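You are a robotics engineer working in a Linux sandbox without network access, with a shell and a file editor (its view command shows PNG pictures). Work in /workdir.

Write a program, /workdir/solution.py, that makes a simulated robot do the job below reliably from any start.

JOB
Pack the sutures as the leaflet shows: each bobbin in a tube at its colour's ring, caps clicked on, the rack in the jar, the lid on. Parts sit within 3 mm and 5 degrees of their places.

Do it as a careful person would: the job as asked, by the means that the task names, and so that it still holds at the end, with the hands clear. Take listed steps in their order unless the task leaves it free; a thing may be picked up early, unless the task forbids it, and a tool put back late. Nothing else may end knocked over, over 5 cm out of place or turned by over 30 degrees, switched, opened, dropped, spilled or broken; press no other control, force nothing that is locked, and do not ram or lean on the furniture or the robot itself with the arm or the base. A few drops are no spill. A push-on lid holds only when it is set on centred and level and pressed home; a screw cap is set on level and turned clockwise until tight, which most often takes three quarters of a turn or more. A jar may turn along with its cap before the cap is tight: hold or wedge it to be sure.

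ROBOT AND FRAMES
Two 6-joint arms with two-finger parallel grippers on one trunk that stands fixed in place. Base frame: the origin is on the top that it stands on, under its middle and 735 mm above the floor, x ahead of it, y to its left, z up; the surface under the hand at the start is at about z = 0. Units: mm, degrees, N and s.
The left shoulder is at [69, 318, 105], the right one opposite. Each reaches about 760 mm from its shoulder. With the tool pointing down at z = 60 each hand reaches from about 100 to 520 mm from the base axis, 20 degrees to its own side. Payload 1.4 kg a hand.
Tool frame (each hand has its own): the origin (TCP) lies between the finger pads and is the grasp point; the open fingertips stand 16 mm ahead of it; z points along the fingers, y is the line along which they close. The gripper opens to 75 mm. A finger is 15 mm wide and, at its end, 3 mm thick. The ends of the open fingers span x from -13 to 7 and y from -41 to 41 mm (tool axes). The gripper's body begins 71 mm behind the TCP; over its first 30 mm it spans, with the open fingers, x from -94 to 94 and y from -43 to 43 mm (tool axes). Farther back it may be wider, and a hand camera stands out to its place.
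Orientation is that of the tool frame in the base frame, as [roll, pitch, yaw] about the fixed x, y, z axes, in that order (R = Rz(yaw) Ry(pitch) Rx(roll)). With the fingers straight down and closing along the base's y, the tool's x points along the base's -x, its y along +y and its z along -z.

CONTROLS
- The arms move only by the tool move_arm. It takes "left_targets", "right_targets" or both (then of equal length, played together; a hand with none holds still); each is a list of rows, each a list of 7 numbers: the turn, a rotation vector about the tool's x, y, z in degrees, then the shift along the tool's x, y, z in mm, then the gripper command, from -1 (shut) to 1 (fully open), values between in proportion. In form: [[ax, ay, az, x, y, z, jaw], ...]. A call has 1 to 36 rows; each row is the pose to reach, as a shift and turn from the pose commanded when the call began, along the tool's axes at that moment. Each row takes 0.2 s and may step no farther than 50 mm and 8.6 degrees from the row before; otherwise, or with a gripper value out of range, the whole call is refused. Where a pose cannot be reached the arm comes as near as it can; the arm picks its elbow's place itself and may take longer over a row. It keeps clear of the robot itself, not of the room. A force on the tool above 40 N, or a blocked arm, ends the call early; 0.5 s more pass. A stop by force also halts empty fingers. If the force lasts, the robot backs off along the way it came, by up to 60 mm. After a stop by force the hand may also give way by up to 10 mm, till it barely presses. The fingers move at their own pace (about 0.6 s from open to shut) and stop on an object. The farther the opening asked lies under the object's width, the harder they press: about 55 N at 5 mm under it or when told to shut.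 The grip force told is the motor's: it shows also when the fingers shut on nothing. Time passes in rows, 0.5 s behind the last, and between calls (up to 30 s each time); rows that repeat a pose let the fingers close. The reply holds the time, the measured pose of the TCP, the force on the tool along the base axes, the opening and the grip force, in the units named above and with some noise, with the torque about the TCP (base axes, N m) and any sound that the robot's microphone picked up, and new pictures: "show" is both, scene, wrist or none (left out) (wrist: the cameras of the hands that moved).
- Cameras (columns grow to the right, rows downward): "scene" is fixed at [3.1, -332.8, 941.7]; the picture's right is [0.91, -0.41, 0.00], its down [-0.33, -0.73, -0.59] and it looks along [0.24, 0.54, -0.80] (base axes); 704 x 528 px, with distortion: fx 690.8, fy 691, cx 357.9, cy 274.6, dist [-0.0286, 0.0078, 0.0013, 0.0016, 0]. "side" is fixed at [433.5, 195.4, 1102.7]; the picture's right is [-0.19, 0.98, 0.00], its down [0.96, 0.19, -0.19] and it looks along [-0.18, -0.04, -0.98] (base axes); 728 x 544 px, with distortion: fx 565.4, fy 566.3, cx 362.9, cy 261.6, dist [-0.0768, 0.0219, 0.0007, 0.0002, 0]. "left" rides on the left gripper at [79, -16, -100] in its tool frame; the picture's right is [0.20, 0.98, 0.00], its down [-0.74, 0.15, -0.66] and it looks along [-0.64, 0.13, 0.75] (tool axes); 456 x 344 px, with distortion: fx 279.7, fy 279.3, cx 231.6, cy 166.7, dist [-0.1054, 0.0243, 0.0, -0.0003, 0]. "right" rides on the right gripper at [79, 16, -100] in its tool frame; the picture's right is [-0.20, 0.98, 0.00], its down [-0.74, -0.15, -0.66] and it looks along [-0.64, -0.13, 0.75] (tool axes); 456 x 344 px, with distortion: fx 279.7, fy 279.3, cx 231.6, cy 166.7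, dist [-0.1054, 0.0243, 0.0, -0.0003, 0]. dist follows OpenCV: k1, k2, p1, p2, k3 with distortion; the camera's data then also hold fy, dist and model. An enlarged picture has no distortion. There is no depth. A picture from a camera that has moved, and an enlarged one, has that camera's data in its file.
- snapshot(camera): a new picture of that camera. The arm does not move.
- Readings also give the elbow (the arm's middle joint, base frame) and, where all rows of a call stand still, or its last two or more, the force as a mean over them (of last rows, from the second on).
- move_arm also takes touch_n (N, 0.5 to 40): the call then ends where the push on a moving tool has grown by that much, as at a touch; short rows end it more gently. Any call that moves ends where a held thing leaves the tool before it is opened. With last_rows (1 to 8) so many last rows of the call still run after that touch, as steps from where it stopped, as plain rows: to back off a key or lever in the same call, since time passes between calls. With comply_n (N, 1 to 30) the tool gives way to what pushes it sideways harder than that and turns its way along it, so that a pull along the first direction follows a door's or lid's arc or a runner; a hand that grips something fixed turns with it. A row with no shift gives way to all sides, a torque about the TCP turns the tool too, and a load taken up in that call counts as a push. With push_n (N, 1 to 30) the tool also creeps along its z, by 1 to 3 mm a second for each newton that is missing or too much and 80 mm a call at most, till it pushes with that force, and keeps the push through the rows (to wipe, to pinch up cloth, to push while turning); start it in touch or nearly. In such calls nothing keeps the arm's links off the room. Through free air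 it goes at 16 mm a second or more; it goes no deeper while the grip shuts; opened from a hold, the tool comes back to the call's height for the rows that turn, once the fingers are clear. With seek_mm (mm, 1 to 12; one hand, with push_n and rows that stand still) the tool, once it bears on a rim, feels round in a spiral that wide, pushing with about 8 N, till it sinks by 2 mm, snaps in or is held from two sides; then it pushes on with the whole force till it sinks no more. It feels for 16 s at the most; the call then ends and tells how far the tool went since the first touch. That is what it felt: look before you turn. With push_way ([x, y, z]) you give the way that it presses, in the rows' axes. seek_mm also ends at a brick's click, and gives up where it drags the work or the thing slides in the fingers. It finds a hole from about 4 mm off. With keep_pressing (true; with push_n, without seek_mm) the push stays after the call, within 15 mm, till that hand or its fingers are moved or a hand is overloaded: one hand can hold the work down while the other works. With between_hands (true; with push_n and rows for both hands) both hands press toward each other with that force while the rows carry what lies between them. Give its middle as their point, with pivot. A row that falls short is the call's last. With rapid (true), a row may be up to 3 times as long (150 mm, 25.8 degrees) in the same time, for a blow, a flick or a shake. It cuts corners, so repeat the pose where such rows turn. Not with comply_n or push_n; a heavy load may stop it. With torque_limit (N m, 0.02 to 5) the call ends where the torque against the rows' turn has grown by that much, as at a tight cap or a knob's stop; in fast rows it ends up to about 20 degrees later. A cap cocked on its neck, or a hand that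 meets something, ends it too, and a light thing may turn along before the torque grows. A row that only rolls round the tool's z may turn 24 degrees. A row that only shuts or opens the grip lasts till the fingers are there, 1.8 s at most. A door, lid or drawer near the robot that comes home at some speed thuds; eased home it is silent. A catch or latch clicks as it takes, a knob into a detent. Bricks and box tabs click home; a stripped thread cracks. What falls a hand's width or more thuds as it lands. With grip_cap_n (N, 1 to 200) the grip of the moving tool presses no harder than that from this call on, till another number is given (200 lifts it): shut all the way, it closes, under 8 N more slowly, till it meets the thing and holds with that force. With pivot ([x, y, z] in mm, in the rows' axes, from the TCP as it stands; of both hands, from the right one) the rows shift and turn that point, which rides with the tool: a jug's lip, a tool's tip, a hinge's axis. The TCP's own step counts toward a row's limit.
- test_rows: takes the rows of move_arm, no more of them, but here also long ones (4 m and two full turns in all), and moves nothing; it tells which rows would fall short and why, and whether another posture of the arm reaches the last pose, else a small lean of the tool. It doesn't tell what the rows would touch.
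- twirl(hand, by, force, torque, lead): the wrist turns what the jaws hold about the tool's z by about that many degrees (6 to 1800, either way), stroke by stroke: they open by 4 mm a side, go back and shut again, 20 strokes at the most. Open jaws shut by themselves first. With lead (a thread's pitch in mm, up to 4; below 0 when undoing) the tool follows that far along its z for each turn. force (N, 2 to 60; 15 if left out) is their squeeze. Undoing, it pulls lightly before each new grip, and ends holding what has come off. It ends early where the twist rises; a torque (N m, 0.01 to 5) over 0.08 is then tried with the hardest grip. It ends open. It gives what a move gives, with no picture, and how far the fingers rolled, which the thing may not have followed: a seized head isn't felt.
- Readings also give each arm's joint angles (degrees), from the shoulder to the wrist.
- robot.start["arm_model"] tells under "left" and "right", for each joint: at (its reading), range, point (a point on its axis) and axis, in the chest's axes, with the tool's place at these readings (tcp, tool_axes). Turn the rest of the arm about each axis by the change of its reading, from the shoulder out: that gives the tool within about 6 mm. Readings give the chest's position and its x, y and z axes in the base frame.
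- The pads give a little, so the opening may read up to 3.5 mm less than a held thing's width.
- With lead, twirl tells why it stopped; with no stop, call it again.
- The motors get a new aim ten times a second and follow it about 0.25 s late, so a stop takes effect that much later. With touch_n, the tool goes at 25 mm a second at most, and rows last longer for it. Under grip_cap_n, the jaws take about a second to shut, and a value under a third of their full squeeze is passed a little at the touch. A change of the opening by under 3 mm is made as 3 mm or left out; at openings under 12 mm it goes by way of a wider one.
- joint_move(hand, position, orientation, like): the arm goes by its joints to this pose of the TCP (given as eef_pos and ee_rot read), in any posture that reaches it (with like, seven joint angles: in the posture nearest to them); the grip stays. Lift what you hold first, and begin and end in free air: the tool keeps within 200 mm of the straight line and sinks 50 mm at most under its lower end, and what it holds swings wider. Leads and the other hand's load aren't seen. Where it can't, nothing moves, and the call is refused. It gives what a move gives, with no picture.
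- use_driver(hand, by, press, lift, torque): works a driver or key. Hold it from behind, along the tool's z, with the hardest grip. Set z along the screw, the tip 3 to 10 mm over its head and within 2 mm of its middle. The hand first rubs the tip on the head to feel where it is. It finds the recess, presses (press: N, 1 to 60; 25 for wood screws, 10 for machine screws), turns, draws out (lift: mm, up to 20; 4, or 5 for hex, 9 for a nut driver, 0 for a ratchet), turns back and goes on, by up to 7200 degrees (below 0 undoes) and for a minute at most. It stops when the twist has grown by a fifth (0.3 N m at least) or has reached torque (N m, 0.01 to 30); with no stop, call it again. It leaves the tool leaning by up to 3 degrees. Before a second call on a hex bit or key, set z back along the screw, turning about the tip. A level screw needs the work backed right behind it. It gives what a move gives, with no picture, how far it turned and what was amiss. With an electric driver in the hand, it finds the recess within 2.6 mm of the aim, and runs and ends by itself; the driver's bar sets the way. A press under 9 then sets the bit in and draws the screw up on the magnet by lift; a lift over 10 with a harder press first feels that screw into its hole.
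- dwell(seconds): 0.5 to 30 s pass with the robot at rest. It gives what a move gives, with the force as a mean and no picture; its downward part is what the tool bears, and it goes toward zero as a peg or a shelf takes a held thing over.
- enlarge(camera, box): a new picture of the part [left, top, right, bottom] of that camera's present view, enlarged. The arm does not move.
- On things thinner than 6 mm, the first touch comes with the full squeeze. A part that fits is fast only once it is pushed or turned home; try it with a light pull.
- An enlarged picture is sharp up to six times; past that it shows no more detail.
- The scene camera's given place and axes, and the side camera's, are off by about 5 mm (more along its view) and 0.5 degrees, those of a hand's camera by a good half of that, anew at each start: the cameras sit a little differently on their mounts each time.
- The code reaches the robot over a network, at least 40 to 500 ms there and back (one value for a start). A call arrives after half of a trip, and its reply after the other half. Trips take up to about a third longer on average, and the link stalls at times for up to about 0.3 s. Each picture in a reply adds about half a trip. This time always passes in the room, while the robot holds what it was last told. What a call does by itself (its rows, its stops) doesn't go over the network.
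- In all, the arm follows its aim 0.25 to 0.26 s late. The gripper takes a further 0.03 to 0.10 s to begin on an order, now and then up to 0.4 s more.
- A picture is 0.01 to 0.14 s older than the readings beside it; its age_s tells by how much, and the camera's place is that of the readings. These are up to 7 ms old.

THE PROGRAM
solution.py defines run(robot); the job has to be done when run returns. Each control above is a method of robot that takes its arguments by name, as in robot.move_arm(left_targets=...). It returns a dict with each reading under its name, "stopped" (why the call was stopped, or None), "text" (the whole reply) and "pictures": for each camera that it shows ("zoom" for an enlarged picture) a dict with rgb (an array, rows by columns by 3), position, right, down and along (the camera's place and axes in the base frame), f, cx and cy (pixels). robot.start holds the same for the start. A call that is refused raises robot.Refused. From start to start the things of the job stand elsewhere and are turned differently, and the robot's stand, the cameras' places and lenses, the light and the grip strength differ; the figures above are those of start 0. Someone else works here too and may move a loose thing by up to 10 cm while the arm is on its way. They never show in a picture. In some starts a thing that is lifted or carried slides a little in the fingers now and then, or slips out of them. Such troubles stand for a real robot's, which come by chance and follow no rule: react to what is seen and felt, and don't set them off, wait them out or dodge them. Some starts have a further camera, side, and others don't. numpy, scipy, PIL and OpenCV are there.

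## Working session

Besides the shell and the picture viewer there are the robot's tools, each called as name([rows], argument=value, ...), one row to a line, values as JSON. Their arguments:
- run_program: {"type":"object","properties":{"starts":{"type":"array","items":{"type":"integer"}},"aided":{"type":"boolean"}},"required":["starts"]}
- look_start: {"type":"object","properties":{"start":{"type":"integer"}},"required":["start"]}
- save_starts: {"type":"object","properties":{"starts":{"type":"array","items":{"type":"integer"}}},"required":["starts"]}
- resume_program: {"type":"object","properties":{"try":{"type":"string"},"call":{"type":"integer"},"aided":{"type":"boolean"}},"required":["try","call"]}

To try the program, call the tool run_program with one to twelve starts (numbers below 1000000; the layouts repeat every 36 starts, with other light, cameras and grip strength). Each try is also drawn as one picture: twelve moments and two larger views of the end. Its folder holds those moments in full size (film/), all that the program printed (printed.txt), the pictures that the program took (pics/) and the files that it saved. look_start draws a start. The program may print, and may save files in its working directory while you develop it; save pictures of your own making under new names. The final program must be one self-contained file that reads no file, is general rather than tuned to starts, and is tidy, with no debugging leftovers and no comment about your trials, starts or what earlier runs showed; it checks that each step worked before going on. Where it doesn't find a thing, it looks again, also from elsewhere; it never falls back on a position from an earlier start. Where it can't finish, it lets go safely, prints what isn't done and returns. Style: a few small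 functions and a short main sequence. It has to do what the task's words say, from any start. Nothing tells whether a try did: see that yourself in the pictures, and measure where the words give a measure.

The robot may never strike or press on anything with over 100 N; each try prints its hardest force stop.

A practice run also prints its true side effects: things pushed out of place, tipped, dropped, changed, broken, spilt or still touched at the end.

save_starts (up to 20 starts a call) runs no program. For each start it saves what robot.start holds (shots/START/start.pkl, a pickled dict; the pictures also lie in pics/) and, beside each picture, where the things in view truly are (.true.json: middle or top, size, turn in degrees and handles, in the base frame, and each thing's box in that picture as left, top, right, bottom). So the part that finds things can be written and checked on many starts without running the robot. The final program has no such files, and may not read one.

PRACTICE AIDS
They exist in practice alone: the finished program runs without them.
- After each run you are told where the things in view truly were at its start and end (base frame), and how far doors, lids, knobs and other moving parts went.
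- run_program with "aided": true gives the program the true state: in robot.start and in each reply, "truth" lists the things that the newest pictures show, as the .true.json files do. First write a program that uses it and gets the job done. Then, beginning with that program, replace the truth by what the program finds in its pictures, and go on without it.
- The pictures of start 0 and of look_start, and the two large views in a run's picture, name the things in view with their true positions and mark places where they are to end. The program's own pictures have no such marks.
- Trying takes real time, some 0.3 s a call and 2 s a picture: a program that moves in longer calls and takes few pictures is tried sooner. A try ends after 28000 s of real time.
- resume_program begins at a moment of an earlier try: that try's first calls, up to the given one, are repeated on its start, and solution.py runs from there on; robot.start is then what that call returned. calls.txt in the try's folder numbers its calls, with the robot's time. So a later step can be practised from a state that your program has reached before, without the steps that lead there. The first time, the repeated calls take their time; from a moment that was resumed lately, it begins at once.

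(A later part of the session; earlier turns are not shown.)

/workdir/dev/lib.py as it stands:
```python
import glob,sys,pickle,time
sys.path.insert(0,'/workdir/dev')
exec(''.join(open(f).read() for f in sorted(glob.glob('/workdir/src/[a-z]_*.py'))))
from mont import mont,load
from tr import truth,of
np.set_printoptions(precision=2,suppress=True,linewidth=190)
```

```bash
cd /workdir && for s in 0 10; do echo "== $s"; awk '/MOVE .* full rack to jar/{p=1} /MOVE .* lid to jar/{p=0} p' runs/015_start$s/log.txt | cut -c1-210; done
```

```text
== 0
[616 1029.6] MOVE right full rack to jar cost 0.26 tilt 35 az 70 20 drop 0
[617 1032.5]    r  9rows last[-28.38   0.64  40.59   1.  ] pos[ 416.6 -141.1  187.7] F[2.5 0.5 0.9] open 75.0 gf 0.1  
[618 1032.5]  fit jar pic618 share 0.71 at[ 424.9 -143.8   -0.5] lean[-0.1  0.1] moved[ 0.9  0.3 -0.1 -0.1 -0.1  0. ] TRUTH-fit[-0.8 -0.4  0.5] tilt 0
[619 1037.1]    r 16rows last[ 57.57 412.23 -15.46  -0.2 ] pos[216.2 222.3 158. ] F[2.4 3.1 1.4] open 30.0 gf 0.1  
[620 1037.1]  fit full rack pic620 share 0.62 at[219.5 217.4   1.7] lean[0.4 0.5] moved[-2.4 -2.4  1.9 -0.4  0.5  0.2] TRUTH-fit[ 0.1  1.  -1.7] tilt 0
[621 1038.4]    r  2rows last[ 4.61  2.28  7.48 -0.2 ] pos[214.4 223.4 148.6] F[0.3 3.3 0.6] open 30.0 gf 0.1  
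[622 1038.4]  fit full rack pic622 share 0.62 at[217.9 217.6   1.8] lean[0.3 0.6] moved[-1.5 -2.1  0.9 -0.4  0.4  0. ] TRUTH-fit[ 1.8  0.9 -1.8] tilt 0
[623 1040.0]    r  3rows last[10.55  2.72 12.75 -0.2 ] pos[211.6 222.4 131.5] F[1.  2.6 1.7] open 30.0 gf 0.0  
[624 1041.0]    r  2rows last[-0.54  0.33 -0.06 -0.2 ] pos[211.4 223.4 133.5] F[-0.8 -1.8 -1.4] open 30.0 gf 0.1  
[625 1041.0]  fit full rack pic625 share 0.59 at[217.6 218.8   1. ] lean[0.  0.3] moved[-0.8 -0.6  0.  -0.3  0.1 -0.2] TRUTH-fit[ 2.4 -0.1 -1. ] tilt 0
[626 1042.4]    r  2rows last[ 0.16  1.22  1.21 -0.2 ] pos[210.8 224.  134.1] F[ 0.2 -0.9  0.3] open 30.0 gf 0.0  
[627 1043.5]    r  2rows last[ 0.28  0.27  0.61 -0.2 ] pos[210.5 224.8 132.7] F[0.8 1.2 0.6] open 30.0 gf 0.1  
[628 1043.5]  fit full rack pic628 share 0.62 at[217.8 218.8   0.9] lean[0.  0.3] moved[-0.7 -0.9  0.4 -0.3  0.1 -0.1] TRUTH-fit[ 2.2 -0.1 -0.9] tilt 0
[629 1045.3]    r  1rows last[ 0.  0.  0. -1.] pos[210.5 224.8 132.5] F[0.3 3.9 2.6] open 15.0 gf 43.0 {'grip_cap_n': 45} 
[630 1047.1] TRUTH MOVED tube rack [222.0, 218.0, 59.0] -> [219.0, 215.0, 89.0] yaw -71.0 -71.0 tilt 1
[630 1047.1]    r  6rows last[-20.29  -1.06 -26.29  -1.  ] pos[210.5 220.8 163.2] F[-0.8 -3.5 -3.2] open 15.0 gf 43.1  
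[631 1047.1]  fit full rack pic631 share 0.61 at[216.6 213.   31.4] lean[0.3 1.4] moved[-0.4  0.2  0.2 -0.1  0.1 -0.1] TRUTH-fit[ 2.   0.7 -1.4] tilt 1
[632 1052.2] TRUTH MOVED tube rack [219.0, 215.0, 89.0] -> [201.0, -155.0, 217.0] yaw -71.0 -82.0 tilt 1
[632 1052.2]    r 21rows last[ 207.92 -113.7  -319.83   -1.  ] pos[ 199.8 -156.2  284.5] F[ 0.4  0.3 -1. ] open 15.0 gf 43.7  
[633 1052.2]  fit jar pic633 share 0.73 at[ 425.7 -143.9    0.1] lean[-0.1  0. ] moved[-0.3 -0.1  0.3 -0.  -0.1 -0. ] TRUTH-fit[-1.6 -0.1 -0.1] tilt 0
[634 1055.8] TRUTH MOVED tube rack [201.0, -155.0, 217.0] -> [422.0, -142.0, 226.0] yaw -82.0 -121.0 tilt 1
[634 1055.8]    r 13rows last[ -92.45 -184.72   72.42   -1.  ] pos[ 415.4 -143.2  292.3] F[-1.5 -0.4 -2.4] open 15.0 gf 43.5  
[635 1055.8]  fit full rack pic635 share 0.64 at[ 421.5 -142.5  166.8] lean[ 0.  -0.5] moved[ 0.2  0.1 -0.5 -0.1  0.2 -0.1] TRUTH-fit[0.5 1.1 0.2] tilt 1
[636 1057.6] TRUTH MOVED tube rack [422.0, -142.0, 226.0] -> [423.0, -143.0, 195.0] yaw -121.0 -121.0 tilt 1
[636 1057.6]    r  4rows last[15.85 -0.93 24.76 -1.  ] pos[ 417.  -143.   261.8] F[4.3 2.3 1. ] open 15.0 gf 43.5  
[637 1058.7]    r  2rows last[-0.58 -0.24 -0.03 -1.  ] pos[ 417.7 -143.4  262.2] F[1.6 1.5 0.3] open 15.0 gf 43.3  
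[638 1059.8]    r  2rows last[-0.38 -0.05 -0.03 -1.  ] pos[ 417.7 -143.4  262.2] F[ 2.6  0.3 -0.8] open 15.0 gf 43.4  
[639 1059.8]  fit full rack pic639 share 0.67 at[ 423.5 -144.8  136.5] lean[0.2 0.2] moved[ 0.  -0.1 -0.1 -0.   0.  -0. ] TRUTH-fit[ 1.3 -0.4 -0.5] tilt 0
[639 1059.8] OFF 2.16 height -1.08
[640 1061.1]    r  2rows last[-0.39  0.02  0.02 -1.  ] pos[ 418.  -142.8  262.2] F[ 0.4  0.3 -0.6] open 15.0 gf 43.3  
[641 1061.1]  fit full rack pic641 share 0.64 at[ 423.8 -144.   136.6] lean[0.1 0.2] moved[ 0.  -0.   0.  -0.1  0.  -0.1] TRUTH-fit[ 1.  -0.2 -0.6] tilt 0
[641 1061.1] OFF 1.58 height -0.95
[642 1062.5]    r  2rows last[-0.29 -0.15 -0.14 -1.  ] pos[ 418.4 -143.3  262.2] F[-0.7 -1.1 -3.5] open 15.0 gf 43.2  
[643 1062.5]  fit full rack pic643 share 0.66 at[ 424.4 -144.8  136.4] lean[0.1 0.2] moved[-0. -0.  0. -0. -0. -0.] TRUTH-fit[ 0.5  0.6 -0.4] tilt 1
[643 1062.5] OFF 1.37 height -1.17
[644 1064.7] TRUTH MOVED tube rack [423.0, -143.0, 195.0] -> [427.0, -144.0, 186.0] yaw -121.0 -122.0 tilt 0
[644 1064.7]    r  6rows last[ 5.01  0.28  6.5  -1.  ] pos[ 420.  -142.7  253.8] F[ 3.3  1.5 -0.7] open 15.0 gf 43.4  
[644 1064.7] ENTER -5.78 [ 3.3  1.5 -0.7]
[645 1071.3] TRUTH MOVED tube rack [427.0, -144.0, 186.0] -> [427.0, -143.0, 72.0] yaw -122.0 -122.0 tilt 0
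[645 1071.3]    r 30rows last[71.58  3.32 90.84 -1.  ] pos[ 420.7 -142.   139.4] F[ 1.1 -0.2 -1.4] open 15.0 gf 43.1 {'touch_n': 10} 
[645 1071.3] SINK 13 13.76 [ 1.1 -0.2 -1.4]
[646 1072.4]    r  2rows last[ 2.48  0.31  2.14 -1.  ] pos[ 420.1 -141.2  136.3] F[ 0.1 -0.5 -0.9] open 15.0 gf 43.0  
[647 1073.5] TRUTH MOVED tube rack [427.0, -143.0, 72.0] -> [427.0, -143.0, 68.0] yaw -122.0 -121.0 tilt 1
[647 1073.5]    r  2rows last[ 0.55 -0.05 -0.19 -1.  ] pos[ 419.7 -141.9  135.2] F[ 2.9  1.4 -0.4] open 15.0 gf 43.0  
[648 1074.6]    r  2rows last[ 0.2   0.1  -0.34 -1.  ] pos[ 419.7 -141.9  135.2] F[ 2.5  0.8 -0.4] open 15.0 gf 43.2  
[649 1074.6]  fit full rack pic649 share 0.60 at[ 426.4 -143.8    9.2] lean[-0.2 -0.1] moved[-0.  -0.1  0.1  0.1 -0.1  0.2] TRUTH-fit[ 0.8  0.9 -0.2] tilt 1
[650 1074.6]  fit jar pic650 share 0.62 at[ 426.8 -144.1    0.1] lean[-0.3  0. ] moved[ 1.1 -0.2  0.1 -0.  -0.3  0. ] TRUTH-fit[-1.5  0.1 -0.1] tilt 0
[650 1074.6] OFF 0.3 height -0.93
[651 1076.4] TRUTH MOVED tube rack [427.0, -143.0, 68.0] -> [427.0, -143.0, 64.0] yaw -121.0 -121.0 tilt 0
[651 1076.4]    r  3rows last[ 3.1  -0.14  4.34 -1.  ] pos[ 419.9 -141.4  131.4] F[ 0.6  0.1 -0.2] open 15.0 gf 43.4 {'touch_n': 10} 
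[651 1076.4] SINK 4.5 5.68 [ 0.6  0.1 -0.2]
[652 1077.9]    r  1rows last[-0.   -0.   -0.   -0.45] pos[ 422.6 -139.7  132.9] F[ 0.3 -0.1 -0.2] open 20.1 gf 0.2  
[653 1079.5]    r  5rows last[-17.58  -0.8  -21.78  -0.45] pos[ 425.5 -139.8  162.4] F[-0.7 -1.2 -2. ] open 20.1 gf 0.1  
[654 1079.5]  fit full rack pic654 share 0.69 at[ 425.9 -144.1    5.5] lean[0.6 0.4] moved[-0.8 -1.4  0.4 -0.7  0.3 -0.3] TRUTH-fit[ 1.4  0.6 -0.5] tilt 0
[655 1079.5]  fit jar pic655 share 0.66 at[ 427.  -144.1   -0. ] lean[-0.5  0.1] moved[ 1.4  0.  -0.1 -0.1 -0.5 -0. ] TRUTH-fit[-1.4 -0.   0. ] tilt 0
[655 1079.5]  fit full rack pic655 share 0.69 at[ 426.  -144.2    5.6] lean[0.6 0.4] moved[-1.2 -1.3  0.4 -0.7  0.3  0. ] TRUTH-fit[ 1.4  0.7 -0.6] tilt 0
[655 1079.5] SEATED full rack [ -1.    -0.1    0.6   -0.59   0.93 -31.08]
[655 1079.5] COSTS [0.02]
== 10
[622 1089.3] MOVE right full rack to jar cost 0.44 tilt 35 az 60 20 drop 0
[623 1092.2]    r  8rows last[-23.04   3.44   4.83   1.  ] pos[ 430.5 -136.3  173.3] F[1.9 0.8 1.1] open 75.1 gf 0.0  
[624 1092.2]  fit jar pic624 share 0.64 at[ 436.2 -125.8    0.5] lean[-0.3 -0.1] moved[ 0.6  0.4  1.   0.1 -0.3  0. ] TRUTH-fit[-0.9 -3.1 -0.5] tilt 0
[625 1096.9]    r 15rows last[ 44.42 353.71  23.43  -0.2 ] pos[289.5 192.2 143.1] F[2.3 3.6 1.1] open 30.4 gf 0.1  
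[626 1096.9]  fit full rack pic626 share 0.59 at[290.1 212.1   0.8] lean[0.3 0.4] moved[-2.6 -0.1  1.2 -0.1  0.5  0.2] TRUTH-fit[-1.4 -2.5 -0.8] tilt 0
[627 1098.7]    r  2rows last[ 2.87 -1.42  9.3  -0.2 ] pos[292.1 193.1 133.5] F[3.1 9.  3. ] open 30.4 gf 0.2  
[628 1098.7]  fit full rack pic628 share 0.58 at[289.4 211.3   1.1] lean[0.5 0.6] moved[-2.9 -1.   0.7 -0.1  0.8 -0.3] TRUTH-fit[-0.9 -1.9 -1.1] tilt 0
[629 1100.6]    r  3rows last[ 9.45 -0.27 13.85 -0.2 ] pos[291.6 193.3 115.3] F[2.4 4.1 1.7] open 30.4 gf 0.0  
[630 1100.6]  fit full rack pic630 share 0.56 at[290.9 214.1  -0. ] lean[ 0.  -0.3] moved[ 1.2  0.1 -0.6  0.2 -0.1  0.8] TRUTH-fit[-2.  -3.8  0. ] tilt 0
[631 1102.3]    r  2rows last[-0.52 -0.06  1.63 -0.2 ] pos[292.3 194.9 117.3] F[-2.1 -3.6 -0.7] open 30.4 gf 0.0  
[632 1103.5]    r  2rows last[ 0.38 -0.15  0.22 -0.2 ] pos[292.3 194.8 116.2] F[-0.8  0.4  0.5] open 30.4 gf 0.1  
[633 1103.5]  fit full rack pic633 share 0.59 at[290.3 213.5  -0.3] lean[ 0.2 -0. ] moved[ 0.   0.1 -0.3  0.2  0.1  0.1] TRUTH-fit[-1.5 -3.5  0.3] tilt 0
[634 1105.5]    r  1rows last[ 0.  0.  0. -1.] pos[291.6 193.7 113.6] F[2.1 4.  0.2] open 15.1 gf 36.3 {'grip_cap_n': 45} 
[635 1107.5] TRUTH MOVED tube rack [291.0, 210.0, 59.0] -> [287.0, 204.0, 89.0] yaw -107.0 -106.0 tilt 1
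[635 1107.5]    r  5rows last[-16.04   0.97 -26.89  -1.  ] pos[289.5 189.4 143.7] F[-0.8 -3.  -3.9] open 15.1 gf 36.4  
[636 1107.5]  fit full rack pic636 share 0.56 at[286.2 206.4  30.2] lean[0.9 1.4] moved[ 0.1 -0.  -1.1  0.   0.4  0. ] TRUTH-fit[-0.1 -3.9 -0.2] tilt 1
[636 1107.5]  fit full rack pic636 share 0.56 at[286.1 206.3  30.3] lean[1.  1.4] moved[ 0.2  0.  -0.2  0.   0.4  0. ] TRUTH-fit[-0.  -3.8 -0.2] tilt 1
[637 1113.3] TRUTH MOVED tube rack [287.0, 204.0, 89.0] -> [216.0, -149.0, 217.0] yaw -106.0 -107.0 tilt 1
[637 1113.3]    r 20rows last[ 217.71 -111.01 -288.44   -1.  ] pos[ 213.4 -159.8  267.4] F[ 0.4  0.5 -0.3] open 15.1 gf 35.6  
[638 1113.3]  fit jar pic638 share 0.64 at[ 436.  -123.4    0.3] lean[-0.2  0. ] moved[-0.2  0.1  0.  -0.  -0.2 -0. ] TRUTH-fit[-0.8 -5.7 -0.3] tilt 0
[639 1117.2] TRUTH MOVED tube rack [216.0, -149.0, 217.0] -> [433.0, -124.0, 223.0] yaw -107.0 -146.0 tilt 1
[639 1117.2]    r 13rows last[-121.73 -170.03   63.06   -1.  ] pos[ 428.2 -130.6  272.4] F[-1.8 -0.4 -3.9] open 15.1 gf 35.7  
[640 1117.2]  fit full rack pic640 share 0.60 at[ 431.7 -120.8  164.7] lean[ 0.6 -0.4] moved[ 0.2 -0.1 -0.3  0.1  0.2  0.1] TRUTH-fit[ 0.6 -2.7 -0.7] tilt 1
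[641 1119.2] TRUTH MOVED tube rack [433.0, -124.0, 223.0] -> [436.0, -125.0, 194.0] yaw -146.0 -147.0 tilt 1
[641 1119.2]    r  4rows last[13.21 -3.12 23.86 -1.  ] pos[ 430.9 -130.6  243.8] F[2.5 0.9 1.2] open 15.1 gf 35.5  
[642 1120.4]    r  2rows last[ 0.07 -0.33 -0.5  -1.  ] pos[ 430.9 -130.6  243.8] F[ 2.1  0.9 -0.2] open 15.1 gf 35.8  
[643 1121.6]    r  2rows last[ 0.07 -0.33 -0.5  -1.  ] pos[ 430.9 -131.1  245.4] F[ 2.1  0.7 -0.7] open 15.1 gf 35.7  
[644 1121.6]  fit full rack pic644 share 0.61 at[ 435.9 -122.1  137.9] lean[-0.1 -0.1] moved[ 0.   0.1 -0.1  0.   0.  -0. ] TRUTH-fit[ 0.1 -2.7 -0.9] tilt 1
[644 1121.6] OFF 1.22 height 0.13
[645 1123.3]    r  2rows last[ 0.27 -0.26  0.02 -1.  ] pos[ 430.8 -131.2  245.3] F[ 1.6  0.5 -1.7] open 15.1 gf 36.3  
[646 1123.3]  fit full rack pic646 share 0.59 at[ 435.9 -122.4  137.9] lean[-0.1 -0.1] moved[ 0.  -0.  -0.1  0.1  0.   0. ] TRUTH-fit[ 0.2 -2.5 -0.9] tilt 1
[646 1123.3] OFF 0.94 height 0.16
[647 1125.7] TRUTH MOVED tube rack [436.0, -125.0, 194.0] -> [436.0, -127.0, 187.0] yaw -147.0 -147.0 tilt 0
[647 1125.7]    r  6rows last[ 4.78 -0.39  7.19 -1.  ] pos[ 431.2 -132.6  236.3] F[2.4 1.8 0. ] open 15.1 gf 36.6  
[647 1125.7] ENTER -5.19 [2.4 1.8 0. ]
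[648 1132.8] TRUTH MOVED tube rack [436.0, -127.0, 187.0] -> [438.0, -126.0, 71.0] yaw -147.0 -147.0 tilt 0
[648 1132.8]    r 31rows last[62.4  -2.4  97.76 -1.  ] pos[ 432.7 -131.1  120.3] F[-0.9 -0.9 -1.2] open 15.1 gf 36.5 {'touch_n': 10} 
[648 1132.8] SINK 13 12.81 [-0.9 -0.9 -1.2]
[649 1134.0]    r  2rows last[ 2.23  0.2   2.11 -1.  ] pos[ 432.5 -130.9  118.4] F[ 0.9  1.  -1.8] open 15.1 gf 36.6  
[650 1135.2] TRUTH MOVED tube rack [438.0, -126.0, 71.0] -> [438.0, -126.0, 67.0] yaw -147.0 -147.0 tilt 0
[650 1135.2]    r  2rows last[ 0.77  0.19 -0.12 -1.  ] pos[ 432.1 -130.8  117. ] F[ 1.4  1.  -1.8] open 15.1 gf 36.1  
[651 1136.4]    r  2rows last[ 0.45  0.14 -0.42 -1.  ] pos[ 431.  -130.3  117.3] F[ 5.3  1.6 -0.5] open 15.1 gf 35.5  
[652 1136.4]  fit full rack pic652 share 0.51 at[ 437.2 -122.4    9.9] lean[-0.2 -0.1] moved[-0.   0.   0.  -0.2 -0.2 -0.2] TRUTH-fit[ 0.1 -3.5 -1.9] tilt 1
[652 1136.4]  fit full rack pic652 share 0.47 at[ 439.2 -121.8    9.1] lean[-0.2 -0.2] moved[ 1.  -0.2 -1.2 -0.  -0.9  0.2] TRUTH-fit[-2.  -4.  -1.1] tilt 1
[653 1136.4]  fit jar pic653 share 0.56 at[ 437.2 -124.2    0.9] lean[-0.2 -0.1] moved[-1.   0.3  0.8  0.1 -0.2  0. ] TRUTH-fit[-1.  -3.6 -0.9] tilt 0
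[653 1136.4] OFF 2.15 height -1.18
[654 1139.1]    r  2rows last[-1.08 -1.49 -0.22 -1.  ] pos[ 432.5 -131.8  118.1] F[-2.4  0.2 -2.3] open 15.1 gf 35.5  
[655 1140.3]    r  2rows last[ 0.33  0.   -0.21 -1.  ] pos[ 432.5 -131.8  118.1] F[-2.7 -0.4 -2.9] open 15.1 gf 36.7  
[656 1141.5]    r  2rows last[ 0.33  0.   -0.21 -1.  ] pos[ 432.3 -131.4  118.5] F[ 2.9  1.  -0.2] open 15.1 gf 36.6  
[657 1141.5]  fit full rack pic657 share 0.51 at[ 437.4 -123.1   11.2] lean[-0.1 -0.2] moved[-0.  -0.   0.  -0.1 -0.  -0.1] TRUTH-fit[ 0.7 -2.8 -1.2] tilt 1
[657 1141.5]  fit full rack pic657 share 0.47 at[ 439.4 -122.6   10.5] lean[-0.3 -0.2] moved[ 1.2 -0.3 -1.5 -0.  -1.   0.1] TRUTH-fit[-1.1 -3.2 -0.5] tilt 1
[658 1141.5]  fit jar pic658 share 0.57 at[ 437.6 -125.     0.9] lean[-0.1 -0. ] moved[ 0.4  0.4  0.4  0.  -0.1  0. ] TRUTH-fit[-1.5 -2.9 -0.9] tilt 0
[658 1141.5] OFF 2.05 height 0.33
[659 1144.2]    r  2rows last[ 0.21 -0.78  0.05 -1.  ] pos[ 432.7 -132.   118.1] F[-3.2 -1.7 -3.7] open 15.1 gf 35.6  
[660 1144.2]  fit full rack pic660 share 0.51 at[ 437.6 -123.7   11.2] lean[-0.  -0.2] moved[ 0.1  0.  -0.1 -0.1  0.1 -0. ] TRUTH-fit[ 0.4 -2.1 -1.2] tilt 1
[660 1144.2]  fit full rack pic660 share 0.49 at[ 439.1 -123.5   10.9] lean[-0.5 -0.3] moved[ 0.5 -0.1 -0.6  0.   0.4  0. ] TRUTH-fit[-0.6 -2.2 -0.9] tilt 1
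[661 1144.2]  fit jar pic661 share 0.57 at[ 438.1 -125.6    1. ] lean[-0.2 -0.1] moved[ 0.5  0.5  0.5  0.1 -0.2  0. ] TRUTH-fit[-1.9 -2.3 -1. ] tilt 0
[661 1144.2] OFF 2.2 height 0.21
[662 1147.0]    r  3rows last[ 2.77 -0.91  4.74 -1.  ] pos[ 433.1 -132.8  113.6] F[1.5 1.2 1.6] open 15.1 gf 36.1 {'touch_n': 10} 
[662 1147.0] SINK 4.5 5.62 [1.5 1.2 1.6]
[663 1148.2] TRUTH MOVED tube rack [438.0, -126.0, 67.0] -> [439.0, -126.0, 64.0] yaw -147.0 -146.0 tilt 0
[663 1148.2]    r  1rows last[ 0.    0.    0.   -0.45] pos[ 435.4 -131.5  114.1] F[0.5 1.2 0.2] open 20.3 gf 0.0  
[664 1150.0]    r  5rows last[-15.41   0.71 -23.36  -0.45] pos[ 436.8 -131.   143. ] F[ 0.6  0.9 -0.5] open 20.3 gf 0.0  
[665 1150.0]  fit full rack pic665 share 0.52 at[ 437.8 -124.8    6.8] lean[0.4 0.2] moved[-2.2 -0.2  1.3 -0.2  0.4 -0.6] TRUTH-fit[ 0.7 -1.4 -1.8] tilt 0
[666 1150.0]  fit jar pic666 share 0.61 at[ 438.5 -126.     1.1] lean[-0.5  0.1] moved[ 0.4 -0.4  0.6 -0.1 -0.5 -0. ] TRUTH-fit[-1.8 -2.1 -1.1] tilt 0
[666 1150.0]  fit full rack pic666 share 0.54 at[ 438.4 -124.7    6.7] lean[0.2 0.1] moved[-0.9 -0.7  0.7 -0.1  0.2  0.2] TRUTH-fit[ 0.4 -1.4 -1.7] tilt 0
[666 1150.0] SEATED full rack [-0.09  1.27  0.56 -0.03  0.73  3.62]
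[666 1150.0] COSTS [0.03]
```

```bash
cd /workdir && awk '/^\[27[0-9] /{p=1} /^\[34[5-9] /{p=0} p' runs/015_start9/log.txt | cut -c1-200
```

```text
[270  548.4]    r  3rows last[13.87 -1.64 13.59 -0.17] pos[383.2 223.9  83.9] F[-4.  -6.1 -2.3] open 30.9 gf 0.0  
[271  548.4]  fit block of tubes pic271 share 0.81 at[384.4 323.1   1.2] lean[-0.2 -0.5] moved[-0.8  0.4  1.1 -0.2 -0.4 -0. ] 
[271  548.4]  fit tube pic271 share 0.59 at[399.7 223.5   5.8] lean[-0.3 -0.5] moved[-0.   0.2  0.   0.1 -0.2 -0. ] TRUTH-fit[-7.5 -2.2 -0.8] tilt 0
[272  549.6]    r  2rows last[-0.78 -0.39 -0.51 -0.17] pos[384.3 225.   87.8] F[-3.3 -3.  -0.5] open 30.9 gf 0.0  
[273  550.6]    r  2rows last[-0.14  0.31  0.15 -0.17] pos[384.4 225.   87.9] F[-2.5 -3.3 -1.2] open 30.9 gf 0.1  
[274  551.6]    r  2rows last[-0.11  0.34  0.16 -0.17] pos[384.8 226.   88.1] F[-2.2 -3.4 -0.3] open 30.9 gf 0.0  
[275  551.6]  fit block of tubes pic275 share 0.82 at[383.5 322.8   0.3] lean[-0.1 -0.3] moved[ 1.1 -1.  -0.3 -0.2 -0.3  0. ] 
[275  551.6]  fit tube pic275 share 0.60 at[397.9 221.7   5.2] lean[-0.1 -0.2] moved[ 0.1 -0.1  0.   0.1  0.2  0. ] TRUTH-fit[-5.8 -0.6 -0.2] tilt 0
[276  552.7]    r  2rows last[ 2.12  1.07 -0.94 -0.17] pos[382.4 223.8  84.5] F[-1.4 -3.6 -1. ] open 30.9 gf 0.1  
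[277  553.7]    r  2rows last[-0.67  0.25 -0.43 -0.17] pos[382.6 224.7  87.2] F[-2.4 -3.2 -0.2] open 30.9 gf 0.1  
[278  553.7]  fit block of tubes pic278 share 0.81 at[382.9 323.1  -0.1] lean[-0.1 -0.3] moved[ 1.1 -0.7 -0.2 -0.1 -0.3  0. ] 
[278  553.7]  fit tube pic278 share 0.58 at[396.6 221.3   4.9] lean[ 0.1 -0.1] moved[ 0.2 -0.1  0.1  0.2 -0.   0. ] TRUTH-fit[-4.7 -0.3  0.1] tilt 0
[279  555.2]    r  1rows last[ 0.  0.  0. -1.] pos[382.  224.7  86.4] F[-2.  -2.3  0.6] open 16.1 gf 42.8 {'grip_cap_n': 45} 
[280  557.0]    r  6rows last[-22.52   0.7  -23.44  -1.  ] pos[382.4 226.5 120.8] F[-2.8 -4.7 -1.4] open 16.1 gf 42.4  
[281  557.0]  fit tube pic281 share 0.45 at[396.4 222.4  40.7] lean[ 0.4 -0.3] moved[-0.3  0.8 -1.7 -0.3  0.4  0.3] TRUTH-fit[-3.6 -0.2 -0.7] tilt 1
[281  557.0]  fit tube pic281 share 0.52 at[400.1 227.3  40.5] lean[-1. -2.] moved[-0.   0.4 -0.4  0.   0.5  0. ] TRUTH-fit[-6.4 -4.1 -0.4] tilt 1
[282  561.3]    r 17rows last[  71.7   131.15 -104.69   -1.  ] pos[207.7 178.2 146.8] F[-0.9 -0.7 -0.5] open 16.1 gf 42.2  
[283  561.3]  fit tube pic283 share 0.38 at[222.  174.2  67. ] lean[-0.   0.3] moved[ 0.2  0.2 -0.1 -0.   0.   0. ] TRUTH-fit[-5.  -0.3  0. ] tilt 0
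[283  561.3]  fit tube pic283 share 0.44 at[222.4 176.1  71.5] lean[-0.3 -1.1] moved[-0.2  0.2 -0.1  0.2  0.2 -0.2] TRUTH-fit[-5.2 -1.4 -4.5] tilt 0
[284  561.3]  fit rack pic284 share 0.79 at[211.4 208.5   0. ] lean[ 0.1 -0.4] moved[ 0.3  0.5 -0.   0.4  0.   0. ] TRUTH-fit[-6.4 -6.1 -0. ] tilt 0
[285  563.2]    r  4rows last[12.93 -7.06 21.47 -1.  ] pos[215.7 183.8 123.9] F[-2.1 -2.9 -1.3] open 16.1 gf 42.2  
[286  564.2]    r  2rows last[-0.19  0.27  0.42 -1.  ] pos[215.1 184.4 123.7] F[-1.8 -1.4 -1.3] open 16.1 gf 42.5  
[287  564.2]  fit tube pic287 share 0.34 at[229.8 180.5  43.5] lean[-0.4  0.4] moved[ 0.2  0.1  0.1  0.3  0.1 -0.2] TRUTH-fit[-5.6 -0.8  0.5] tilt 0
[287  564.2]  fit tube pic287 share 0.47 at[229.8 178.1  38.3] lean[0.2 9.2] moved[-0.9 -0.4  0.8 -0.1 -0.   0.1] TRUTH-fit[-5.9 -3.8  6.1] tilt 0
[288  564.2]  fit rack pic288 share 0.76 at[211.3 208.4  -0.3] lean[ 0.1 -0.3] moved[-0.   0.7 -0.3  0.3  0.1 -0. ] TRUTH-fit[-6.4 -6.   0.3] tilt 0
[288  564.2] OFF 3.81 height -4.71
[289  565.9]    r  3rows last[  3.55   0.99 -10.97  -1.  ] pos[214.6 175.3 127.8] F[1.2 2.3 0.6] open 16.1 gf 42.4  
[290  566.9]    r  2rows last[-0.14  0.23 -0.3  -1.  ] pos[214.7 175.3 127.7] F[1.  1.9 0.2] open 16.1 gf 42.5  
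[291  567.9]    r  2rows last[-0.16  0.26 -0.32 -1.  ] pos[213.  175.1 129.1] F[ 2.6  4.3 -0.2] open 16.1 gf 42.2  
[292  567.9]  fit tube pic292 share 0.28 at[228.  181.9  42.8] lean[ 0.2 -0.3] moved[ 0.1 -0.1  0.1 -0.2 -0.1  0.2] TRUTH-fit[-6.2 -3.7  5.2] tilt 10
[292  567.9]  fit tube pic292 share 0.38 at[228.1 185.   48.4] lean[-0.3 -9. ] moved[ 0.3  0.2 -0.7  0.   0.1 -0.1] TRUTH-fit[-6.  -1.3  0. ] tilt 10
[293  567.9]  fit rack pic293 share 0.77 at[211.9 208.1   0.2] lean[ 0.  -0.3] moved[-0.2 -0.3  0.3  0.3 -0.  -0. ] TRUTH-fit[-6.9 -5.8 -0.2] tilt 0
[293  567.9] OFF 3.75 height 4.78
[294  569.6]    r  3rows last[-1.22 -1.16  9.78 -1.  ] pos[213.7 183.4 125.3] F[ 0.3 -2.5 -1.3] open 16.1 gf 42.6  
[295  570.6]    r  2rows last[ 0.3  -0.41  0.28 -1.  ] pos[214.5 183.9 124.8] F[-1.2 -2.8 -0.8] open 16.1 gf 42.2  
[296  570.6]  fit tube pic296 share 0.32 at[229.3 183.4  44. ] lean[-0.3 -0.7] moved[-0.3  0.   0.2  0.2 -0.1 -0.2] TRUTH-fit[-5.1 -2.9  1. ] tilt 1
[296  570.6]  fit tube pic296 share 0.45 at[228.8 178.4  49.5] lean[-0.1  4.2] moved[-0.7  0.2  0.5  0.1  0.3 -0.1] TRUTH-fit[-4.8 -1.1 -4.4] tilt 1
[297  570.6]  fit rack pic297 share 0.77 at[210.6 208.6  -0.5] lean[ 0.  -0.3] moved[ 0.3  1.4 -0.6  0.3  0.   0.1] TRUTH-fit[-5.6 -6.3  0.5] tilt 0
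[297  570.6] OFF 3.7 height 6.62
[298  573.4] TRUTH MOVED tube rack [206.0, 200.0, 59.0] -> [207.0, 212.0, 59.0] yaw 154.0 155.0 tilt 0
[298  573.4]    r  9rows last[10.99  1.22  9.35 -1.  ] pos[216.5 189.1 118.9] F[0.9 0.1 6.3] open 16.1 gf 42.5  
[298  573.4] ENTER 3.9 [0.9 0.1 6.3]
[299  574.4]    r  2rows last[-6.41 -0.12 -5.57 -1.  ] pos[213.6 183.5 118.5] F[ 0.1 -1.6 -1.1] open 16.1 gf 42.6  
[300  575.4]    r  2rows last[ 0.29 -0.08 -0.25 -1.  ] pos[213.6 183.5 118.6] F[-0.9 -2.  -0.5] open 16.1 gf 42.7  
[301  576.4]    r  2rows last[ 0.31 -0.08 -0.23 -1.  ] pos[214.2 182.6 118.9] F[-0.7 -1.9 -1.1] open 16.1 gf 41.9  
[302  576.4]  fit tube pic302 share 0.28 at[228.7 182.1  43.2] lean[-0.2  0.1] moved[ 0.1 -0.1  0.4  0.1  0.2 -0.1] TRUTH-fit[-5.6 -0.1 -4.2] tilt 5
[302  576.4]  fit tube pic302 share 0.31 at[228.1 171.2  44.2] lean[ 0.2 10.4] moved[ 0.1 -0.   0.2 -0.1  0.   0.1] TRUTH-fit[-5.3  4.3 -4.6] tilt 5
[303  576.4]  fit rack pic303 share 0.74 at[212.9 218.6  -0.4] lean[ 0.  -0.3] moved[ 0.4  0.1 -0.1  0.3  0.   1.4] TRUTH-fit[-6.  -6.2  0.4] tilt 0
[303  576.4] OFF 10.44 height 0.21
[304  577.9]    r  2rows last[-6.72 -2.78  7.35 -1.  ] pos[216.3 191.4 119.9] F[-0.6 -2.7 -1. ] open 16.1 gf 42.1  
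[305  578.9]    r  2rows last[ 0.07 -0.13  0.42 -1.  ] pos[216.6 192.9 119.7] F[-0.9 -2.9  0.1] open 16.1 gf 42.4  
[306  578.9]  fit tube pic306 share 0.27 at[231.6 193.9  43.7] lean[-0.3 -0.3] moved[-0.7 -0.   0.7 -0.  -0.2  0. ] TRUTH-fit[-3.4 -1.7 -3.7] tilt 6
[306  578.9]  fit tube pic306 share 0.28 at[231.1 180.3  41.1] lean[ 0. 11.] moved[ 0.6  0.2  0.5 -0.1 -0.   0.1] TRUTH-fit[-3.1  4.8 -0.5] tilt 6
[307  578.9]  fit rack pic307 share 0.76 at[212.3 220.7  -0.6] lean[ 0.  -0.3] moved[ 0.3  0.6 -0.4  0.3  0.   1.8] TRUTH-fit[-5.3 -6.4  0.6] tilt 0
[307  578.9] OFF 1.31 height 0.92
[308  580.3] TRUTH MOVED tube rack [207.0, 212.0, 59.0] -> [208.0, 215.0, 59.0] yaw 155.0 157.0 tilt 0
[308  580.3]    r  2rows last[-0.78 -0.17  1.49 -1.  ] pos[217.5 194.4 119.6] F[-0.7 -2.6 -0.4] open 16.1 gf 42.2  
[309  580.3]  fit tube pic309 share 0.27 at[232.1 195.9  43.4] lean[-0.3 -0.4] moved[-0.2 -0.1  0.4 -0.  -0.   0. ] TRUTH-fit[-3.9 -2.6 -3.4] tilt 6
[309  580.3]  fit tube pic309 share 0.27 at[231.9 180.6  42. ] lean[-0.1 12.9] moved[ 0.3  0.   0.1 -0.  -0.1  0. ] TRUTH-fit[-3.8  4.3 -1.1] tilt 6
[310  580.3]  fit rack pic310 share 0.76 at[212.6 221.7  -0.7] lean[ 0.1 -0.3] moved[ 0.4  0.9 -0.4  0.3  0.   0.6] TRUTH-fit[-4.6 -6.3  0.7] tilt 0
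[310  580.3] OFF 0.73 height 0.75
[311  582.6] TRUTH MOVED tube rack [208.0, 215.0, 59.0] -> [210.0, 222.0, 59.0] yaw 157.0 158.0 tilt 0
[311  582.6]    r  6rows last[ 6.18 -0.19  6.18 -1.  ] pos[218.6 200.2 118.6] F[-1.  -1.4  4.4] open 16.1 gf 42.6  
[311  582.6] ENTER 3.22 [-1.  -1.4  4.4]
[312  583.6]    r  2rows last[ 2.25  1.28 -3.13 -1.  ] pos[218.3 199.8 119. ] F[0.4 1.5 4.7] open 16.1 gf 42.1  
[313  584.5] TRUTH MOVED tube rack [210.0, 222.0, 59.0] -> [209.0, 217.0, 59.0] yaw 158.0 154.0 tilt 0
[313  584.5]    r  2rows last[ 2.35  0.98 -2.53 -1.  ] pos[216.7 190.3 112.6] F[-1.8 -4.9 -1.5] open 16.1 gf 42.5  
[314  584.5]  fit tube pic314 share 0.27 at[230.6 190.1  36.5] lean[0.2 1.9] moved[-1.  -0.1  0.1  0.1 -0.1 -0.1] TRUTH-fit[-3.7 -3.3 -4.5] tilt 3
[314  584.5]  fit tube pic314 share 0.41 at[230.3 186.9  32.6] lean[0.4 5. ] moved[ 0.2 -0.  -0.1  0.   0.  -0. ] TRUTH-fit[-3.6 -2.  -0.5] tilt 3
[315  584.5]  fit rack pic315 share 0.72 at[213.9 223.2  -0.4] lean[ 0.1 -0.3] moved[ 0.7  0.6 -0.   0.3  0.1 -3.1] TRUTH-fit[-5.  -5.9  0.4] tilt 0
[315  584.5] OFF 11.52 height -10.13
[316  586.0]    r  2rows last[-2.03  0.17 -3.4  -1.  ] pos[216.1 185.6 112.2] F[0.5 1.5 1. ] open 16.1 gf 42.6  
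[317  587.2] TRUTH MOVED tube rack [209.0, 217.0, 59.0] -> [208.0, 220.0, 59.0] yaw 154.0 156.0 tilt 0
[317  587.2]    r  3rows last[-14.03  -0.96   0.47  -1.  ] pos[216.2 194.7 120.8] F[-0.8 -0.3 -0.9] open 16.1 gf 42.7  
[318  588.2]    r  2rows last[-0.48 -0.29 -0.23 -1.  ] pos[217.  196.  122.1] F[0.9 2.4 0. ] open 16.1 gf 42.5  
[319  588.2]  fit tube pic319 share 0.33 at[232.6 200.4  41.6] lean[-0.4 -0.4] moved[-0.  -0.3  1.3  0.1 -0.2 -0.1] TRUTH-fit[-4.4 -3.2 -0.6] tilt 8
[319  588.2]  fit tube pic319 share 0.33 at[231.8 186.7  41.7] lean[ 0.1 10.3] moved[ 0.1  0.1 -0.2 -0.1 -0.   0.1] TRUTH-fit[-3.9  3.9 -0.1] tilt 8
[320  588.2]  fit rack pic320 share 0.77 at[213.3 227.6   0.2] lean[-0.  -0.4] moved[-0.3 -0.5  0.4  0.4 -0.   2. ] TRUTH-fit[-5.3 -7.2 -0.2] tilt 0
[320  588.2] OFF 2.94 height -1.91
[321  589.7]    r  2rows last[-3.53 -0.1   2.04 -1.  ] pos[217.3 200.  125.8] F[-0.8 -3.5 -0.7] open 16.1 gf 42.0  
[322  590.7]    r  2rows last[ 0.59  0.04  0.13 -1.  ] pos[217.2 199.8 125.8] F[-0.3 -1.3  0.1] open 16.1 gf 42.7  
[323  591.7]    r  2rows last[ 0.56  0.01  0.18 -1.  ] pos[216.8 199.6 124.8] F[ 0.6 -0.2  0.5] open 16.1 gf 42.2  
[324  591.7]  fit tube pic324 share 0.32 at[231.7 204.3  44. ] lean[ 0.1 -0.6] moved[-0.3  0.1  0.5 -0.2 -0.2  0.2] TRUTH-fit[-3.8 -2.9  1. ] tilt 8
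[324  591.7]  fit tube pic324 share 0.35 at[232.6 212.8  44.9] lean[ -0.8 -12.8] moved[-0.1  0.1  0.8  0.4  0.3 -0.4] TRUTH-fit[-4.1 -3.8  1. ] tilt 8
[325  591.7]  fit rack pic325 share 0.78 at[212.9 227.1  -0.6] lean[ 0.1 -0.3] moved[ 0.3  2.  -0.7  0.3  0.1  0.1] TRUTH-fit[-4.9 -6.7  0.6] tilt 0
[325  591.7] OFF 1.6 height 1.26
[326  594.0]    r  6rows last[ 8.08  0.42  5.   -1.  ] pos[216.  200.3 119.4] F[ 0.2 -0.3  3.4] open 16.1 gf 42.3  
[326  594.0] ENTER -0.36 [ 0.2 -0.3  3.4]
[327  595.1]    r  2rows last[ 0.05 -0.8  -6.36 -1.  ] pos[217.1 196.  119.9] F[ 0.1  1.  -1. ] open 16.1 gf 42.0  
[328  596.1]    r  2rows last[-2.14  0.29 -2.66 -1.  ] pos[215.9 193.3 121.2] F[ 0.3 -0.3 -0.9] open 16.1 gf 42.3  
[329  597.1]    r  2rows last[-0.83 -0.27  0.08 -1.  ] pos[215.9 193.4 121.2] F[ 0.1  0.3 -1.5] open 16.1 gf 42.5  
[330  597.1]  fit tube pic330 share 0.35 at[230.6 198.   40.4] lean[0.3 0.4] moved[-0.5 -0.2  0.6 -0.1 -0.2  0.1] TRUTH-fit[-5.8 -4.3 -0.4] tilt 7
[330  597.1]  fit tube pic330 share 0.35 at[230.6 198.4  40.3] lean[0.3 0.6] moved[-0.  -0.2  0.  -0.1  0.   0.1] TRUTH-fit[-5.8 -4.7 -0.3] tilt 7
[331  597.1]  fit rack pic331 share 0.75 at[215.3 228.8   0.1] lean[ 0.  -0.4] moved[ 0.2 -0.9  0.4  0.4  0.   0.4] TRUTH-fit[-6.3 -6.4 -0.1] tilt 0
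[331  597.1] OFF 4.84 height -3.0
[332  598.6]    r  2rows last[-2.05 -2.65  0.45 -1.  ] pos[218.5 194.3 124.7] F[-0.8 -2.  -0.5] open 16.1 gf 42.6  
[333  599.6]    r  2rows last[-0.2  -0.19  0.61 -1.  ] pos[219.8 195.7 124.4] F[-1.1 -2.8 -0.1] open 16.1 gf 42.1  
[334  599.6]  fit tube pic334 share 0.31 at[235.3 201.2  42.2] lean[-0.1  0. ] moved[ 0.8 -0.1  1.5 -0.  -0.1  0. ] TRUTH-fit[-6.3 -4.2  1.8] tilt 8
[334  599.6]  fit tube pic334 share 0.32 at[235.  187.8  44.3] lean[ 0.  11.2] moved[ 0.   0.   0.1  0.  -0.1 -0. ] TRUTH-fit[-6.1  2.2  0.4] tilt 8
[335  599.6]  fit rack pic335 share 0.78 at[216.  228.5  -0.2] lean[-0.  -0.3] moved[-0.2  0.5 -0.2  0.3 -0.  -0.1] TRUTH-fit[-6.9 -6.2  0.2] tilt 0
[335  599.6] OFF 0.86 height -0.95
[336  601.7] TRUTH MOVED tube rack [208.0, 220.0, 59.0] -> [209.0, 223.0, 59.0] yaw 156.0 157.0 tilt 0
[336  601.7]    r  5rows last[ 6.1  -0.15  3.99 -1.  ] pos[218.8 195.7 118.9] F[-0.9 -3.1 -0.1] open 16.1 gf 42.2  
[336  601.7] ENTER -2.95 [-0.9 -3.1 -0.1]
[337  603.6] TRUTH MOVED tube rack [209.0, 223.0, 59.0] -> [214.0, 239.0, 59.0] yaw 157.0 161.0 tilt 0
[337  603.6]    r 10rows last[25.1   0.34 19.99 -1.  ] pos[222.6 206.8 117.8] F[-0.9 -1.6 -0.2] open 16.1 gf 42.4 {'touch_n': 10} {'stopped': "stopped in row 7 (right hand): the force on the tool chan
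[337  603.6] SINK 3.5 36.16 [-0.9 -1.6 -0.2]
[338  604.8]    r  3rows last[ -0.84   4.23 -12.52  -1.  ] pos[216.8 195.3 122.7] F[ 1.4  0.9 -0.2] open 16.1 gf 43.0  
[339  605.8]    r  2rows last[-3.08 -1.29 -0.39 -1.  ] pos[217.9 197.2 126.8] F[-1.3 -3.6 -0.5] open 16.1 gf 42.4  
[340  606.8]    r  2rows last[ 0.39 -0.05  0.2  -1.  ] pos[217.9 197.3 126.8] F[ 0.1 -2.  -0.7] open 16.1 gf 42.3  
[341  606.8]  fit tube pic341 share 0.33 at[233.7 203.7  44.5] lean[-0.1 -0.2] moved[-0.5 -0.1  0.5  0.  -0.2 -0. ] TRUTH-fit[-4.6 -5.6  2.5] tilt 8
[341  606.8]  fit tube pic341 share 0.32 at[233.5 200.8  46.1] lean[-0.2  0.2] moved[ 0.1  0.2 -0.   0.1  0.1 -0.1] TRUTH-fit[-4.4 -2.9  0.9] tilt 8
[342  606.8]  fit rack pic342 share 0.76 at[219.  243.7  -0.2] lean[ 0.  -0.3] moved[ 0.5  3.4 -0.2  0.3 -0.   2.7] TRUTH-fit[-5.  -6.4  0.2] tilt 0
[342  606.8] OFF 15.55 height 1.37
[343  608.5]    r  3rows last[-9.2  -4.08 12.35 -1.  ] pos[222.9 212.3 125.3] F[-1.3 -2.2 -1.4] open 16.1 gf 42.4  
[344  608.5]  fit tube pic344 share 0.30 at[238.9 219.3  42.8] lean[-0.2 -0.3] moved[-0.3 -0.1  0.3  0.1 -0.1 -0. ] TRUTH-fit[-4.7 -6.1  2.2] tilt 8
[344  608.5]  fit tube pic344 share 0.31 at[239.2 224.4  44.8] lean[-0.5 -9.7] moved[-0.1 -0.2  0.3  0.2  0.2 -0.2] TRUTH-fit[-4.9 -5.3  0.7] tilt 8
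```

```bash
cd /workdir && cat dev/v1.py dev/v2.py; grep MOVE runs/015_start9/log.txt | grep -v TRUTH | head -8 | cut -c1-150; cd dev && python v2.py 3 1.0 015_start9:281,283,287,292,296,302
```

```text
from lib import *
# usage: v1.py run first last [cols] [w]: montage of the program's pictures with the fits drawn
class Lazy(dict):
    def __getitem__(s,k):
        v=dict.__getitem__(s,k)
        return dict(v,rgb=cv2.imdecode(v['rgb'],1)) if v['rgb'].ndim<3 else v
def state(run):
    S=pickle.load(open(f'/workdir/runs/{run}/state.pkl','rb'));S['shots']=Lazy(S['shots']);return S
SH={s.name:s for s in list(globals().values()) if isinstance(s,Shape)}
def drawn(S,i,scale=1,fits=True,which='pose'):
    sh=S['shots'][i];im=cv2.resize(sh['rgb'][...,::-1],None,fx=scale,fy=scale,interpolation=cv2.INTER_CUBIC)
    for f in S['fits']:
        if f['id']==i and fits:
            P=Picture(sh,f['camera']);s=SH.get(f['name']);s=replace(s,hidden=f['hidden']) if s else FINGERS
            for a in P.trace(s,f[which])[1]:
                if abs(a)<2000: cv2.circle(im,(int(((a.real+.5)*scale-.5)*8),int(((a.imag+.5)*scale-.5)*8)),int(4+2*scale),(255,0,255),-1,cv2.LINE_AA,3)
    cv2.putText(im,str(i),(5,22),0,.8,(0,0,255),2);return im
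if __name__=='__main__':
    S=state(sys.argv[1]);a=sys.argv[2]
    ids=[int(x) for x in a.split(',')] if '-' not in a else [i for i in S['shots'] if int(a.split('-')[0])<=i<=int(a.split('-')[1])]
    cols=int(sys.argv[3]);sc=float(sys.argv[4])
    cv2.imwrite('/workdir/view/a.png',mont([drawn(S,i,sc,len(sys.argv)<6) for i in ids],cols))
from v1 import *
# usage: v2.py cols scale run:id,id run:id ...   (suffix n on scale: no fits)
ims=[]
for a in sys.argv[3:]:
    r,ids=a.split(':');S=state(r)
    ims+=[drawn(S,int(i),float(sys.argv[2].rstrip('n')),not sys.argv[2].endswith('n')) for i in ids.split(',')]
cv2.imwrite('/workdir/view/a.png',mont(ims,int(sys.argv[1])))
[138  387.0] MOVE left tube to ring cost 1.81 tilt 35 az 10 -90 drop 0
[158  412.4] MOVE left tube to ring cost 1.08 tilt 30 az 10 -10 drop 0
[189  445.9] MOVE left tube to ring cost 0.87 tilt 35 az 360 -90 drop 0
[220  477.9] MOVE left tube to ring cost 0.79 tilt 0 az 20 -90 drop 0
[243  506.1] MOVE left tube to ring cost 0.76 tilt 5 az 10 30 drop 0
[263  530.8] MOVE right tube to ring cost 0.74 tilt 40 az 60 90 drop 0
[354  618.0] MOVE left bobbin to tube cost 0.91 tilt 25 az 70 -80 drop 44
[376  651.4] MOVE left bobbin to tube cost 0.81 tilt 15 az 60 20 drop 44
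```

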